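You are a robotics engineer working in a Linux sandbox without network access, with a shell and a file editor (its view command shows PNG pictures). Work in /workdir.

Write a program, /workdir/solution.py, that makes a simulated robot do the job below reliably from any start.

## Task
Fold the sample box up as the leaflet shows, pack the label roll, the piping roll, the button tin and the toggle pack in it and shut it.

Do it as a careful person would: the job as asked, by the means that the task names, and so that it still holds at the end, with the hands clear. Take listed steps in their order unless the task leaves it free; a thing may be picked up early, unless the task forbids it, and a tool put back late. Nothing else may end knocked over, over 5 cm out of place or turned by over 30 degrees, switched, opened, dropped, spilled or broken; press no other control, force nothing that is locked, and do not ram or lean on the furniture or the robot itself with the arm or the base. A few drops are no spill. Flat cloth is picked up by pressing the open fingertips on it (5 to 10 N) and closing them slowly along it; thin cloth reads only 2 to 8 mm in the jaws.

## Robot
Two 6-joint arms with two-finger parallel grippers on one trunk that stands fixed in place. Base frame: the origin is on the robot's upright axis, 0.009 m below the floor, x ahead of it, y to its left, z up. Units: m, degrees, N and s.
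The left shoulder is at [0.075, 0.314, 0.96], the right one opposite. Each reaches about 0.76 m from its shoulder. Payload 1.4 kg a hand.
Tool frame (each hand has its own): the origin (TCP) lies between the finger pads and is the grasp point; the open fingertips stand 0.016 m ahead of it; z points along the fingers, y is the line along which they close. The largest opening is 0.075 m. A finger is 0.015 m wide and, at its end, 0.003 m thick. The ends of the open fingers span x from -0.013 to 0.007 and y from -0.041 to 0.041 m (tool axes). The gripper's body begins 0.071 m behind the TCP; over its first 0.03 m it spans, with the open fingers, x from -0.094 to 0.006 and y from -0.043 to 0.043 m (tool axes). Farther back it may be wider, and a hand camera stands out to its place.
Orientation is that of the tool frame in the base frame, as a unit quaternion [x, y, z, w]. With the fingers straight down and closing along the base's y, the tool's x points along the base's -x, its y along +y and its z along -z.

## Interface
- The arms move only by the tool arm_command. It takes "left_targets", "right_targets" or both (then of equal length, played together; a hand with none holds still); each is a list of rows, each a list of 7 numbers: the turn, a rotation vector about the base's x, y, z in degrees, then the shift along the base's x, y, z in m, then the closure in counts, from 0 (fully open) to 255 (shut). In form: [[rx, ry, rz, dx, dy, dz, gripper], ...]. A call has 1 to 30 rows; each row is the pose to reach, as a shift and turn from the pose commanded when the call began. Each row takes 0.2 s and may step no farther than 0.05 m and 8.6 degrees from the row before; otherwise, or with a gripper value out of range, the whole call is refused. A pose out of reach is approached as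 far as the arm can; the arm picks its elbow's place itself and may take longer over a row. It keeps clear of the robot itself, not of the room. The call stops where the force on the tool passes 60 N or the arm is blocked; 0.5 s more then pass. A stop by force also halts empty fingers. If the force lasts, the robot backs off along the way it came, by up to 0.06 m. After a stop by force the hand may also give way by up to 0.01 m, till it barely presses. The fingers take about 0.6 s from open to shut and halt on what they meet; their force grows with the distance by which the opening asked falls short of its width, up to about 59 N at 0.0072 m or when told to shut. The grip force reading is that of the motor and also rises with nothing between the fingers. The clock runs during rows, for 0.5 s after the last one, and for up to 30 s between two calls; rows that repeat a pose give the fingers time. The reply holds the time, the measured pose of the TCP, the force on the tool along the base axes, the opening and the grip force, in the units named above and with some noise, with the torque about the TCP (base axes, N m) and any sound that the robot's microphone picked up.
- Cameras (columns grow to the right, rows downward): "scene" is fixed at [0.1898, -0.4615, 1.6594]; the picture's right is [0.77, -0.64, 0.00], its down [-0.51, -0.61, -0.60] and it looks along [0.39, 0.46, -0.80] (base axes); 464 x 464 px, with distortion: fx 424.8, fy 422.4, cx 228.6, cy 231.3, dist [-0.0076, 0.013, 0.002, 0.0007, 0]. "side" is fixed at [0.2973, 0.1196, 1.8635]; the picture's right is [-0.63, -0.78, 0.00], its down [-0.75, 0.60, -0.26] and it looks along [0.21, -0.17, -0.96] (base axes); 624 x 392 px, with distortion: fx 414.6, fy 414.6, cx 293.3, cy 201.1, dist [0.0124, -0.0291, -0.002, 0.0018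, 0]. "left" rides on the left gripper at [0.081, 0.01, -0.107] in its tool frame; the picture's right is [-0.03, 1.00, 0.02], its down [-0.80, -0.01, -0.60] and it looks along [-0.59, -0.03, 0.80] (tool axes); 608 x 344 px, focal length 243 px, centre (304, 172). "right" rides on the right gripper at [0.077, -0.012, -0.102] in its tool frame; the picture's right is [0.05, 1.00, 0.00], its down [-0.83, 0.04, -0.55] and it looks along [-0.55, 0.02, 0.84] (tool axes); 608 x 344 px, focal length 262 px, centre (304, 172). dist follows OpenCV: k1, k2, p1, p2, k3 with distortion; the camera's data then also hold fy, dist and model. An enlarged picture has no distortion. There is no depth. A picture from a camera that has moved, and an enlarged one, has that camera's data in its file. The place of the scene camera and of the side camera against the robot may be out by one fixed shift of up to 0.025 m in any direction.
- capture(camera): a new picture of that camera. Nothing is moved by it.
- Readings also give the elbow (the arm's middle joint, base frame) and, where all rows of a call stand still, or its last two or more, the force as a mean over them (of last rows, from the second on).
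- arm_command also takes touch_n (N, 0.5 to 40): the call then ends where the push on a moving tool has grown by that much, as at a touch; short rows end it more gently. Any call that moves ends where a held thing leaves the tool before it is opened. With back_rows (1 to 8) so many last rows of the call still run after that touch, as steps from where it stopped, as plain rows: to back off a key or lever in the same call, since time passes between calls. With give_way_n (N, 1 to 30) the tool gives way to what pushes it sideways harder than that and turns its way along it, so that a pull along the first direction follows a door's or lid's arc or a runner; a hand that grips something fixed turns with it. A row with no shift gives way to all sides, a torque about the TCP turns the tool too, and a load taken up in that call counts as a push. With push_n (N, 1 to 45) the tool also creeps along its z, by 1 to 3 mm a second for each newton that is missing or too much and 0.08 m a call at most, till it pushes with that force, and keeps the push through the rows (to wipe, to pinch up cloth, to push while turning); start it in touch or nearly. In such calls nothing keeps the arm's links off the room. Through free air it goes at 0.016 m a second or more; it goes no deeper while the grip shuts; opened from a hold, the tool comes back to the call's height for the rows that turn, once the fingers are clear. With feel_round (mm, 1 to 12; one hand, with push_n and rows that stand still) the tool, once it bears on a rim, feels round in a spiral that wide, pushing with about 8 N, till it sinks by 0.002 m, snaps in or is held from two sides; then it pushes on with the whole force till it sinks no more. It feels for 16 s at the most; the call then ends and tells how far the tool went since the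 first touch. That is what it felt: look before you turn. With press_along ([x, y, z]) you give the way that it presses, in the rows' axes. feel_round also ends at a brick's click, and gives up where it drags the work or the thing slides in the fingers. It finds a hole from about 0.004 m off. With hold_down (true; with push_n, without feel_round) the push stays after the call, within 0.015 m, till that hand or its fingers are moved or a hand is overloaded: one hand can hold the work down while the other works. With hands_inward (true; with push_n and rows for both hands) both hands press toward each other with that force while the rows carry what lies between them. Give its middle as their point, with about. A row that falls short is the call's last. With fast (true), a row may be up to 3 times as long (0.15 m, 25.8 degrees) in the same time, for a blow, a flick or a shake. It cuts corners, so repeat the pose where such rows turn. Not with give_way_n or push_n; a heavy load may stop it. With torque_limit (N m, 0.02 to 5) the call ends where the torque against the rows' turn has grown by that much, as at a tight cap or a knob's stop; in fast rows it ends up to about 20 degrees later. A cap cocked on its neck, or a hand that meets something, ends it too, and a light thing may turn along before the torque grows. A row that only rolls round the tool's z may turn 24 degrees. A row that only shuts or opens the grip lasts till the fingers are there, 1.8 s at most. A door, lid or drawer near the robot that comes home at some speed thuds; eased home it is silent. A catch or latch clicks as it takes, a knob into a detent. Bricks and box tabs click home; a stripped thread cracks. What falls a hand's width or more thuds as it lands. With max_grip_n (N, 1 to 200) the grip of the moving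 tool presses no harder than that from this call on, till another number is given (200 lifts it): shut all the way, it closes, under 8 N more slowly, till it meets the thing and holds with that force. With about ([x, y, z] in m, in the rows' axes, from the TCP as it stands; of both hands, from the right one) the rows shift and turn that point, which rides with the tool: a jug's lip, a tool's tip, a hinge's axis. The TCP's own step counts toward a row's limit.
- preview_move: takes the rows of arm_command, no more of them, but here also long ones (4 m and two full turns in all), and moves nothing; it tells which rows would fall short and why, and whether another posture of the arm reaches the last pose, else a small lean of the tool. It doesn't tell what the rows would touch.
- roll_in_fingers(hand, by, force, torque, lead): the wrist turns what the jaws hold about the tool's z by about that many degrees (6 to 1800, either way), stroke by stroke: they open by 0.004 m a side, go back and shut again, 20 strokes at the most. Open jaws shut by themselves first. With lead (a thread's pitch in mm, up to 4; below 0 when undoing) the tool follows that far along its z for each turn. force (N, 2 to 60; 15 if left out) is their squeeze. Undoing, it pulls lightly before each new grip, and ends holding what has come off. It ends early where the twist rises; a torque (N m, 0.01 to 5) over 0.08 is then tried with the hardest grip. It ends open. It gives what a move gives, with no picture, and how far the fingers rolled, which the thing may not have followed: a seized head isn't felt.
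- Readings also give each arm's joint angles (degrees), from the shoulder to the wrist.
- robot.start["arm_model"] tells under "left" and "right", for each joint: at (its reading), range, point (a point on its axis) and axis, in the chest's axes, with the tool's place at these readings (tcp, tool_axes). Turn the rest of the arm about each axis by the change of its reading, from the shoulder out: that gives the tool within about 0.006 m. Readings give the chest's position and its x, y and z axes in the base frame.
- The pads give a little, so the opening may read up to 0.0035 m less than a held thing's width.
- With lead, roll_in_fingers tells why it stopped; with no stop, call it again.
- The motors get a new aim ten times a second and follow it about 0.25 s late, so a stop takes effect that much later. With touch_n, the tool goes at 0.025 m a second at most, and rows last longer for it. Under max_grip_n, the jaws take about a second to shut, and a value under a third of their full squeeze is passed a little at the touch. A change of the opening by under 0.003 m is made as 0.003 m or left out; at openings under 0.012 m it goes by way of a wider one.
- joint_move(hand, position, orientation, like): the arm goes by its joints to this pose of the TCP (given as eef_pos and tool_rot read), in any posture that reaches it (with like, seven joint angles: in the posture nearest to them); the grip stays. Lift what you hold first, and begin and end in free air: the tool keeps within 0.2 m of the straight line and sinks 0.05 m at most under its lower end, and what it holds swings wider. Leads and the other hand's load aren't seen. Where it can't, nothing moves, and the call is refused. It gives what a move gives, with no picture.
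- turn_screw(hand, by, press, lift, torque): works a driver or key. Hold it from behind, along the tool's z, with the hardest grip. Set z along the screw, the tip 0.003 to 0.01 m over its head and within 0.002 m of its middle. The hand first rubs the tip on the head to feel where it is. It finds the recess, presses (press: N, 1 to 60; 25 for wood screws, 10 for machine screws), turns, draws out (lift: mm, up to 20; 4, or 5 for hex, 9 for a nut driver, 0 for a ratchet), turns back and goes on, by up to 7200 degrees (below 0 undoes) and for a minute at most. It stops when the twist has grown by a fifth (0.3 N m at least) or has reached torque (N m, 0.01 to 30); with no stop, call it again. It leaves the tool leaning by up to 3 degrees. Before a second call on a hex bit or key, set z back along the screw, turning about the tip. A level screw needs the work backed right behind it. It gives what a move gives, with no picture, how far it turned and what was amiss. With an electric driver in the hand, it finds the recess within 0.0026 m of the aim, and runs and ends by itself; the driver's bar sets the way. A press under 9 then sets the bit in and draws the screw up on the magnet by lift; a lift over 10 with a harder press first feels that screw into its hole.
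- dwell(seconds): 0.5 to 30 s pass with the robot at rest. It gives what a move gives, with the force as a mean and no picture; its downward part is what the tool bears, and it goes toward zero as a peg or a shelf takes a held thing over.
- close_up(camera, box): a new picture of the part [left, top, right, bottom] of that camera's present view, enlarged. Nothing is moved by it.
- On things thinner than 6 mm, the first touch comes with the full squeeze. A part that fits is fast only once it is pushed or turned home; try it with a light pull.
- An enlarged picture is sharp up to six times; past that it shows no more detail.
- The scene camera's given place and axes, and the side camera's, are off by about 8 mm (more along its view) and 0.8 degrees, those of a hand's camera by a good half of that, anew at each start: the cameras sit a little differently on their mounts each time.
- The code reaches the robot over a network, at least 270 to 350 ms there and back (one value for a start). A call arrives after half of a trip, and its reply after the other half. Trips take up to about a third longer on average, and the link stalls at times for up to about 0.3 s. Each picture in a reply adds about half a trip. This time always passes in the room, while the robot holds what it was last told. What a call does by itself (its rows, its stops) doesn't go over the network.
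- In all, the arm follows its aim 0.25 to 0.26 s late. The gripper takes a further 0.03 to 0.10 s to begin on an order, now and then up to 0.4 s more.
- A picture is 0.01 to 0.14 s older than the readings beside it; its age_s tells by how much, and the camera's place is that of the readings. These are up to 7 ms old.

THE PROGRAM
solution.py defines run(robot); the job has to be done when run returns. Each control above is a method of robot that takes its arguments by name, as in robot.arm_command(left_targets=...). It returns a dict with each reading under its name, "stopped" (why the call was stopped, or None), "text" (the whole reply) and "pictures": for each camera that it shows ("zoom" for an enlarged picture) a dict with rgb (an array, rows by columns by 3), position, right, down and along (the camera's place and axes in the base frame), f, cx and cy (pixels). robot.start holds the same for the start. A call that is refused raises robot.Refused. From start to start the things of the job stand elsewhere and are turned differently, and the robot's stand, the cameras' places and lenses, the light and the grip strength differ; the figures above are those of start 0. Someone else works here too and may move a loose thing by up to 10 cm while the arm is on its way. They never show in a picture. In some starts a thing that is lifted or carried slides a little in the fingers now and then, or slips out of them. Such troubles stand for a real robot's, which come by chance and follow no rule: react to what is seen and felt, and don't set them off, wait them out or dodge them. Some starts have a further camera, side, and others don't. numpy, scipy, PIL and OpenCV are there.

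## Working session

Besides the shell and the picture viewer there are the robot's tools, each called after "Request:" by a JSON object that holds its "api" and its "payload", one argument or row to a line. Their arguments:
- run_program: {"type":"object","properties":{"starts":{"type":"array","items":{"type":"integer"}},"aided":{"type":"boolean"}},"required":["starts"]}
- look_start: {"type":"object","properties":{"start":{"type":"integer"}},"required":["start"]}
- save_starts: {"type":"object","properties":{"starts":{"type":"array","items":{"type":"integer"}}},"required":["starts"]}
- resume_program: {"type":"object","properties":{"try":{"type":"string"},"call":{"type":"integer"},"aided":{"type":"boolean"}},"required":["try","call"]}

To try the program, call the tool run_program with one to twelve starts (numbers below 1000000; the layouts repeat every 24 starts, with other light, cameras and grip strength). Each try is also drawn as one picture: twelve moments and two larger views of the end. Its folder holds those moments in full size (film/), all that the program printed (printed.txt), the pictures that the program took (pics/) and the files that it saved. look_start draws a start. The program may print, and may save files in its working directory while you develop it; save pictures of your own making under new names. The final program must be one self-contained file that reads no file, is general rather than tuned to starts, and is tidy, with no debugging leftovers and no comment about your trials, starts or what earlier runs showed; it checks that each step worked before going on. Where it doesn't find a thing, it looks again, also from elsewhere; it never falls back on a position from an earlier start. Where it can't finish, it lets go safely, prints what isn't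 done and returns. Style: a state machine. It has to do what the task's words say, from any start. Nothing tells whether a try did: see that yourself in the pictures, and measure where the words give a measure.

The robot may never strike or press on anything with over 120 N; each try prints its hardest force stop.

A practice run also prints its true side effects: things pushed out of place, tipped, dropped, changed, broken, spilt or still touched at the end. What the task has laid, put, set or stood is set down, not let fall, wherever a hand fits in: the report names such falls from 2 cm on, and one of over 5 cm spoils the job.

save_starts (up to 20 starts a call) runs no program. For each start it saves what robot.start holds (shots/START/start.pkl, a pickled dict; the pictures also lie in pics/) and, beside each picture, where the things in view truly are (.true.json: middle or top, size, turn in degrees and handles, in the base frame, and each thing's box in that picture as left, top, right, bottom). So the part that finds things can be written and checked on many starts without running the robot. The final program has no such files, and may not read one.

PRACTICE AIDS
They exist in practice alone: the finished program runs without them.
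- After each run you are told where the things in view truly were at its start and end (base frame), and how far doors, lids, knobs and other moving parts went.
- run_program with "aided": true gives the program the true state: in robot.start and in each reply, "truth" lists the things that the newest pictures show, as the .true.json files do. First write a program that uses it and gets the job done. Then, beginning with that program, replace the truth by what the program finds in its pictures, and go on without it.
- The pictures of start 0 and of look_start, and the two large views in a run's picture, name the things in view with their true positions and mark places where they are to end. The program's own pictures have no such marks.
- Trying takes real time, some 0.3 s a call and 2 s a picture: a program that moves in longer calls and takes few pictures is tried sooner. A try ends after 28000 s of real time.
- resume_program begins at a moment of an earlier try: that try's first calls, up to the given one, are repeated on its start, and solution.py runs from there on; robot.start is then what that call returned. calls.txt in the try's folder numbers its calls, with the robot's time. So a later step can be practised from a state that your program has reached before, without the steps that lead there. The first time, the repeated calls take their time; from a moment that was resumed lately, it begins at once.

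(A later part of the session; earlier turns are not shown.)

```bash
cd /workdir && ls src dev && wc -l src/* && cat build
```

```text
dev:
__pycache__
bot.py
cal.py
dry.py
flat.py
flex.py
kin.py
off.py
ops.py
ov.py
top.py

src:
a_base.py
b_box.py
c_things.py
d_motion.py
e_job.py
z_dev.py
z_exp.py
  176 src/a_base.py
  351 src/b_box.py
  162 src/c_things.py
  167 src/d_motion.py
  336 src/e_job.py
   87 src/z_dev.py
    0 src/z_exp.py
 1279 total
#!/bin/sh
# ./build final | ./build "dict-args e.g. resume='054_start2/state26',ticks=3,until='x',fails=0,state='y'"
cd /workdir; cat src/[a-e]_*.py > solution.py; [ "$1" = final ] || { cat src/z_dev.py src/z_exp.py; echo "CFG=dict($1)"; } >> solution.py; python3 -m py_compile solution.py
```

```bash
cd /workdir && cat src/a_base.py src/d_motion.py
```

```text
"""Folds a die-cut mailer box, packs four small things in it and shuts it.

Lengths are in mm, angles in degrees and forces in N; poses are 4 x 4 matrices in the base frame.
The box frame lies in the middle of the box's floor, x towards its right side and y towards its lid.
"""
from collections import namedtuple
from itertools import product

import cv2
import numpy as np
from numpy.linalg import inv, norm
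from scipy.ndimage import gaussian_filter1d, map_coordinates
from scipy.spatial.transform import Rotation


class Trouble(Exception):
    """A step did not go as meant."""


# ---------------------------------------------------------------------------------------- geometry

X, Y, Z = np.eye(3)
ZERO = np.zeros(3)


def vec(*values):
    return np.array(values, float)


def unit(v):
    return v / norm(v, axis=-1, keepdims=True)


def dot(a, b):
    return (a * b).sum(-1)


def sin(angle):
    return np.sin(np.radians(angle))


def cos(angle):
    return np.cos(np.radians(angle))


def bearing(x, y):
    return np.degrees(np.arctan2(y, x))


def wrap(angle):
    return (angle + 180) % 360 - 180


def rot(turn):
    """The matrix of a rotation vector."""
    return cv2.Rodrigues(np.radians(turn))[0]


def turn_of(matrix):
    return Rotation.from_matrix(matrix[:3, :3]).as_rotvec(degrees=True)


def pose(place, axes=np.eye(3)):
    result = np.eye(4)
    result[:3, :3], result[:3, 3] = axes, place
    return result


def flat_pose(x, y, z, yaw):
    """One or many level poses."""
    rows = cos(yaw), -sin(yaw), 0, x, sin(yaw), cos(yaw), 0, y, 0, 0, 1, z, 0, 0, 0, 1
    return np.stack(np.broadcast_arrays(*rows), -1).reshape(*np.shape(x), 4, 4)


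def apply(frame, points):
    return points @ frame[:3, :3].T + frame[:3, 3]


def nudge(frame, change):
    """The frame shifted by change[:3] and turned on the spot by change[3:]."""
    return pose(frame[:3, 3] + change[:3], rot(change[3:]) @ frame[:3, :3])


def change_between(start, end):
    return np.r_[end[:3, 3] - start[:3, 3], turn_of(end[:3, :3] @ start[:3, :3].T)]


def blend(start, end, part):
    return nudge(start, part * change_between(start, end))


def strides(start, end, step, turn):
    """How many steps of at most this length and turn lie between two poses."""
    change = change_between(start, end)
    return max(1, int(np.ceil(max(norm(change[:3]) / step, norm(change[3:]) / turn))))


# ---------------------------------------------------------------------------------------- the arms

SIDE = {"left": 1, "right": -1}
OTHER = {"left": "right", "right": "left"}
SHOULDER = {hand: vec(60, 300 * side, 960) for hand, side in SIDE.items()}
COLLAR, UPPER_ARM, FOREARM, WRIST, ELBOW_BEND = 20, 264, np.hypot(245, 60), 73.9, bearing(245, 60)
WRIST_TO_TOOL = vec(44.5, 0, 166.2)
JOINT_RANGE = vec([-148, -88, 25, -88, 2, -118], [173, 118, 175, 88, 178, 118])
JOINT_STIFFNESS = vec(80, 80, 80, 10, 10, 10)  # N m / rad
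FINGERS_DOWN = np.diag([-1.0, 1.0, -1.0])
TIP = vec(1, 0, 16)
WIDE = 75
HAND_CORNERS = vec(*[(x, side * y, z) for x, y, z in [(0, 41, 16), (-95, 45, -55), (100, 22, -110), (-45, 40, -200)]
                     for side in (1, -1)])


def chain(hand, joints):
    """The tool's pose, and a point on the axis and the axis of each joint."""
    side = SIDE[hand]
    plane = rot(-side * joints[0] * Z)
    shoulder = SHOULDER[hand] + COLLAR * plane[:, 0]
    elbow = shoulder + UPPER_ARM * plane @ rot(joints[1] * Y)[:, 2]
    cuff = elbow + FOREARM * plane @ rot((joints[1] + joints[2] - ELBOW_BEND) * Y)[:, 2]
    link = plane @ rot(joints[1:4].sum() * Y)
    wrist = cuff + WRIST * link[:, 2]
    axes = link @ rot(-side * (joints[4] - 90) * X) @ rot(-side * joints[5] * Z)
    return (pose(wrist + axes @ WRIST_TO_TOOL, axes),
            vec(SHOULDER[hand], shoulder, elbow, cuff, wrist, wrist),
            vec(-side * Z, plane[:, 1], plane[:, 1], plane[:, 1], -side * link[:, 0], -side * axes[:, 2]))


def joints_for(hand, tool):
    """The joint angles for one or many poses of the tool; beyond the arm's reach the elbow's is negative."""
    side, (across, closing, along, place) = SIDE[hand], np.moveaxis(tool[..., :3, :], -1, 0)
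    wrist = place - tool[..., :3, :3] @ WRIST_TO_TOOL - SHOULDER[hand]
    radial = unit(wrist * [1, 1, 0])
    normal = radial[..., [1, 0, 2]] * [-1, 1, 0]
    link = unit(along - dot(along, normal)[..., None] * normal)
    cuff = wrist - WRIST * link
    out, up = dot(cuff, radial) - COLLAR, cuff @ Z
    stretch = (out ** 2 + up ** 2 - UPPER_ARM ** 2 - FOREARM ** 2) / (2 * UPPER_ARM * FOREARM)
    bend = np.degrees(np.arccos(np.clip(stretch, -1, 1)))
    lift = bearing(up, out) - bearing(UPPER_ARM + FOREARM * cos(bend), FOREARM * sin(bend))
    pitch = bearing(link @ Z, dot(link, radial)) % 360 - lift - bend - ELBOW_BEND
    elbow = np.where(stretch <= 1, bend + ELBOW_BEND, UPPER_ARM + FOREARM - np.hypot(out, up))
    hinge = link[..., 2:] * radial - dot(link, radial)[..., None] * Z
    return np.stack([-side * bearing(radial @ X, radial @ Y), lift, elbow, pitch,
                     90 + side * np.degrees(np.arcsin(dot(along, normal))),
                     -side * bearing(dot(hinge, across), -dot(hinge, closing))], -1)


def slack(hand, tool):
    """How far the joints stay from their stops; negative where a pose is out of reach."""
    joints = joints_for(hand, tool)
    return np.minimum(joints - JOINT_RANGE[0], JOINT_RANGE[1] - joints).min(-1)


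def levers(hand, joints, point):
    """The torque on each joint (N m) per newton at a point of the tool, one row a joint."""
    tool, pivots, axes = chain(hand, joints)
    return np.cross(axes, apply(tool, point) - pivots) / 1000


def weight_torques(hand, joints):
    tool, pivots, axes = chain(hand, joints)
    masses = [(1, 1.4, pivots[1:3].mean(0)), (2, 1.0, pivots[2:4].mean(0)), (4, 0.85, pivots[4]),
              (5, 0.6, pivots[4] + tool[:3, :3] @ vec(3, 0, 75))]
    return sum((np.arange(6) <= last) * np.cross(axes, centre - pivots)[:, 2] * -0.00981 * mass
               for last, mass, centre in masses)


def attitude(heading, tilt=0.0, lean=0.0):
    """The axes of a tool that points down, its camera looking towards the heading.

    With tilt the fingers point that way too; with lean they point to the left of it.
    """
    return rot(heading * Z) @ rot(lean * X) @ rot(-tilt * Y) @ FINGERS_DOWN


# ------------------------------------------------------------------------------------------ moving

Way = namedtuple("Way", "tool gap push point")
Way.__doc__ = "A true pose of the tool, its opening (None: as it is) and the force that a point of it exerts."
FLEX = 0.25  # mm / N by which an arm gives without its readings showing it


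def way(frame, place, axes, gap=None, push=ZERO, point=TIP):
    """The way point that puts a point of the tool at a place, all given in this frame."""
    return Way(frame @ pose(place - axes @ point, axes), gap, frame[:3, :3] @ push, point)


def raised(target, height):
    return target._replace(tool=pose(height * Z) @ target.tool, push=ZERO)


class Arms:
    """Moves the soft arms along true poses, allowing for joint friction and for the forces wanted."""

    def __init__(self, robot, belief):
        self.robot, self.belief = robot, belief
        self.reply = robot.start
        self.command = {hand: self.read(hand) for hand in SIDE}
        self.aim = {hand: Way(self.read(hand), WIDE, ZERO, TIP) for hand in SIDE}
        self.heard, self.stopped_at = "", {}

    def call(self, control, **arguments):
        reply = getattr(self.robot, control)(**arguments)
        self.heard += "".join(line for line in reply["text"].splitlines() if "heard" in line)
        if "left_eef_pos" in reply:
            self.reply = reply
        return reply

    def read(self, hand):
        axes = Rotation.from_quat(self.reply[hand + "_tool_rot"]).as_matrix()
        return pose(1000 * vec(*self.reply[hand + "_eef_pos"]), axes)

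    def gap(self, hand):
        return 1000 * self.reply[hand + "_finger_gap"]

    def here(self, hand, push=ZERO):
        """The way point at which the hand is now."""
        tool = pose(-FLEX * self.aim[hand].push) @ self.belief.true_pose(hand, self.read(hand))
        return Way(tool, None, push, self.aim[hand].point)

    def view(self, hand):
        return View(hand, self.call("capture", camera=hand)["pictures"][hand], self.read(hand))

    def wait(self, seconds):
        self.call("dwell", seconds=seconds)

    def jaws(self, hand, gap, force=200):
        """Opens or shuts the jaws on the spot and gives the opening that they come to."""
        self.aim[hand] = self.aim[hand]._replace(gap=gap)
        self.play([{hand: (self.command[hand], gap)}], max_grip_n=force)
        return self.gap(hand)

    def go(self, paths, step=25, turn=5, rest=1, **options):
        """Takes each hand through its way points; two hands keep time with each other."""
        aims = {hand: [self.aim[hand]] for hand in paths}
        for targets in zip(*paths.values()):
            legs = {}
            for hand, target in zip(paths, targets):
                start = aims[hand][-1]
                tool = pose(FLEX * target.push) @ self.belief.reading_for(hand, target.tool)
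                legs[hand] = start, target._replace(tool=tool, gap=start.gap if target.gap is None else target.gap)
            count = max(max(strides(start.tool, end.tool, step, turn), int(norm(end.push - start.push) / 2.5))
                        for start, end in legs.values())
            for (hand, (start, end)), part in product(legs.items(), np.arange(1, count + 1) / count):
                aims[hand].append(Way(blend(start.tool, end.tool, part), start.gap + part * (end.gap - start.gap),
                                      start.push + part * (end.push - start.push), end.point))
        commands = [self.commands_for(hand, path[1:]) for hand, path in aims.items()]
        rows = [dict(zip(aims, row)) for row in zip(*commands)]
        self.aim.update({hand: path[-1] for hand, path in aims.items()})
        self.play(rows + rows[-1:] * rest, **options)

    def follow(self, paths, limit):
        """Goes through way points against a load, of up to limit, that it learns from how the hands lag."""
        for targets in zip(*paths.values()):
            pushed = {}
            for hand, target in zip(paths, targets):
                aim, read = self.aim[hand], self.read(hand)
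                arms = levers(hand, joints_for(hand, read), aim.point)
                give = 1000 * arms.T @ (arms / JOINT_STIFFNESS[:, None])
                push = aim.push + 0.7 * np.linalg.solve(give, apply(aim.tool, aim.point) - apply(read, aim.point))
                pushed[hand] = [target._replace(push=push * limit / max(limit, norm(push)))]
            self.go(pushed, step=6)

    def commands_for(self, hand, aims):
        """The commands under which the joints come to these aims against their friction and the load."""
        commands, last, sense = [], joints_for(hand, self.read(hand)), np.zeros(6)
        least = min(0, slack(hand, self.aim[hand].tool), slack(hand, self.read(hand))) - 2
        for aim in aims:
            if slack(hand, aim.tool) < least:
                raise Trouble(f"the {hand} hand cannot reach its work")
            joints = joints_for(hand, aim.tool)
            moved = abs(joints - last) > 0.1
            sense[moved], last[moved] = np.sign(joints - last)[moved], joints[moved]
            friction = vec(0.3, 0.3, 0.62, 0.5, 0.55, 0.5)
            friction += abs(weight_torques(hand, joints)) * vec(0, 0.11, 0, 0.4, 0, 0)
            load = np.degrees(levers(hand, joints, aim.point) @ aim.push / JOINT_STIFFNESS)
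            lead = sense * friction + load - vec(0, 0.17, 0.13, 0, 0, 0)
            commands.append((chain(hand, np.clip(joints + lead, *JOINT_RANGE))[0], aim.gap))
        return commands

    def play(self, rows, **options):
        """Sends rows of commanded poses and openings, and takes them up again after a stop."""
        stops = 0
        while rows:
            rows = self.within_step_limits(rows)
            targets = {hand + "_targets": [self.row(hand, *row[hand]) for row in rows[:30]] for hand in rows[0]}
            reply = self.call("arm_command", **targets, **options)
            if "out of reach" in reply["text"]:
                for hand in rows[0]:
                    self.settle(hand)
                raise Trouble("an arm could not follow its path")
            if not reply["stopped"]:
                self.command.update({hand: tool for hand, (tool, _) in rows[:30][-1].items()})
                rows = rows[30:]
                continue
            stops += 1
            self.stopped_at = {hand: self.read(hand) for hand in SIDE}
            self.command.update(self.stopped_at)
            if stops > 3:
                self.aim.update({hand: Way(self.read(hand), self.aim[hand].gap, ZERO, TIP) for hand in SIDE})
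                raise Trouble("an arm is blocked")
            done = next((int(word) for word in reply["stopped"].split() if word.isdigit()), 1)
            rows = rows[min(done, len(rows)) - 1:]

    def within_step_limits(self, rows):
        result, last = [], dict(self.command)
        for row in rows:
            count = max(strides(last[hand], tool, 49, 7.5) for hand, (tool, _) in row.items())
            result += [{hand: (blend(last[hand], tool, part), gap) for hand, (tool, gap) in row.items()}
                       for part in np.arange(1, count + 1) / count]
            last = {hand: tool for hand, (tool, _) in row.items()}
        return result

    def row(self, hand, tool, gap):
        change = change_between(self.command[hand], tool)
        return np.r_[change[3:], change[:3] / 1000, 255 * np.clip(1 - gap / WIDE, 0, 1)].tolist()

    def settle(self, hand):
        """Makes the pose that the hand reads its commanded one."""
        tool = self.command[hand] = self.read(hand)
        self.aim[hand] = Way(tool, self.aim[hand].gap, ZERO, TIP)
        try:
            self.call("joint_move", hand=hand, position=(tool[:3, 3] / 1000).tolist(),
                      orientation=Rotation.from_matrix(tool[:3, :3]).as_quat().tolist())
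        except self.robot.Refused:
            pass

    def travel(self, hand, target, height=75):
        """Goes to a way point with the fingertips at least this high over the table on the way."""
        start = self.here(hand)
        ends = [raised(end, max(0, self.belief.table + height - apply(end.tool, TIP)[2])) for end in (start, target)]
        lowest = min(end.tool[2, 3] for end in ends)
        tools = [chain(hand, joints)[0] for joints in np.linspace(*[joints_for(hand, end.tool) for end in ends], 7)]
        swing = [raised(target._replace(tool=tool), max(0, lowest - tool[2, 3])) for tool in tools[1:]]
        self.go({hand: [start, ends[0], *swing, target]}, step=40, turn=7)

    def park(self, hand, height=90):
        spot = way(np.eye(4), vec(270, 370 * SIDE[hand], self.belief.table + 185), attitude(0, -5))
        if norm(self.here(hand).tool[:3, 3] - spot.tool[:3, 3]) > 25:
            self.travel(hand, spot, height)
```

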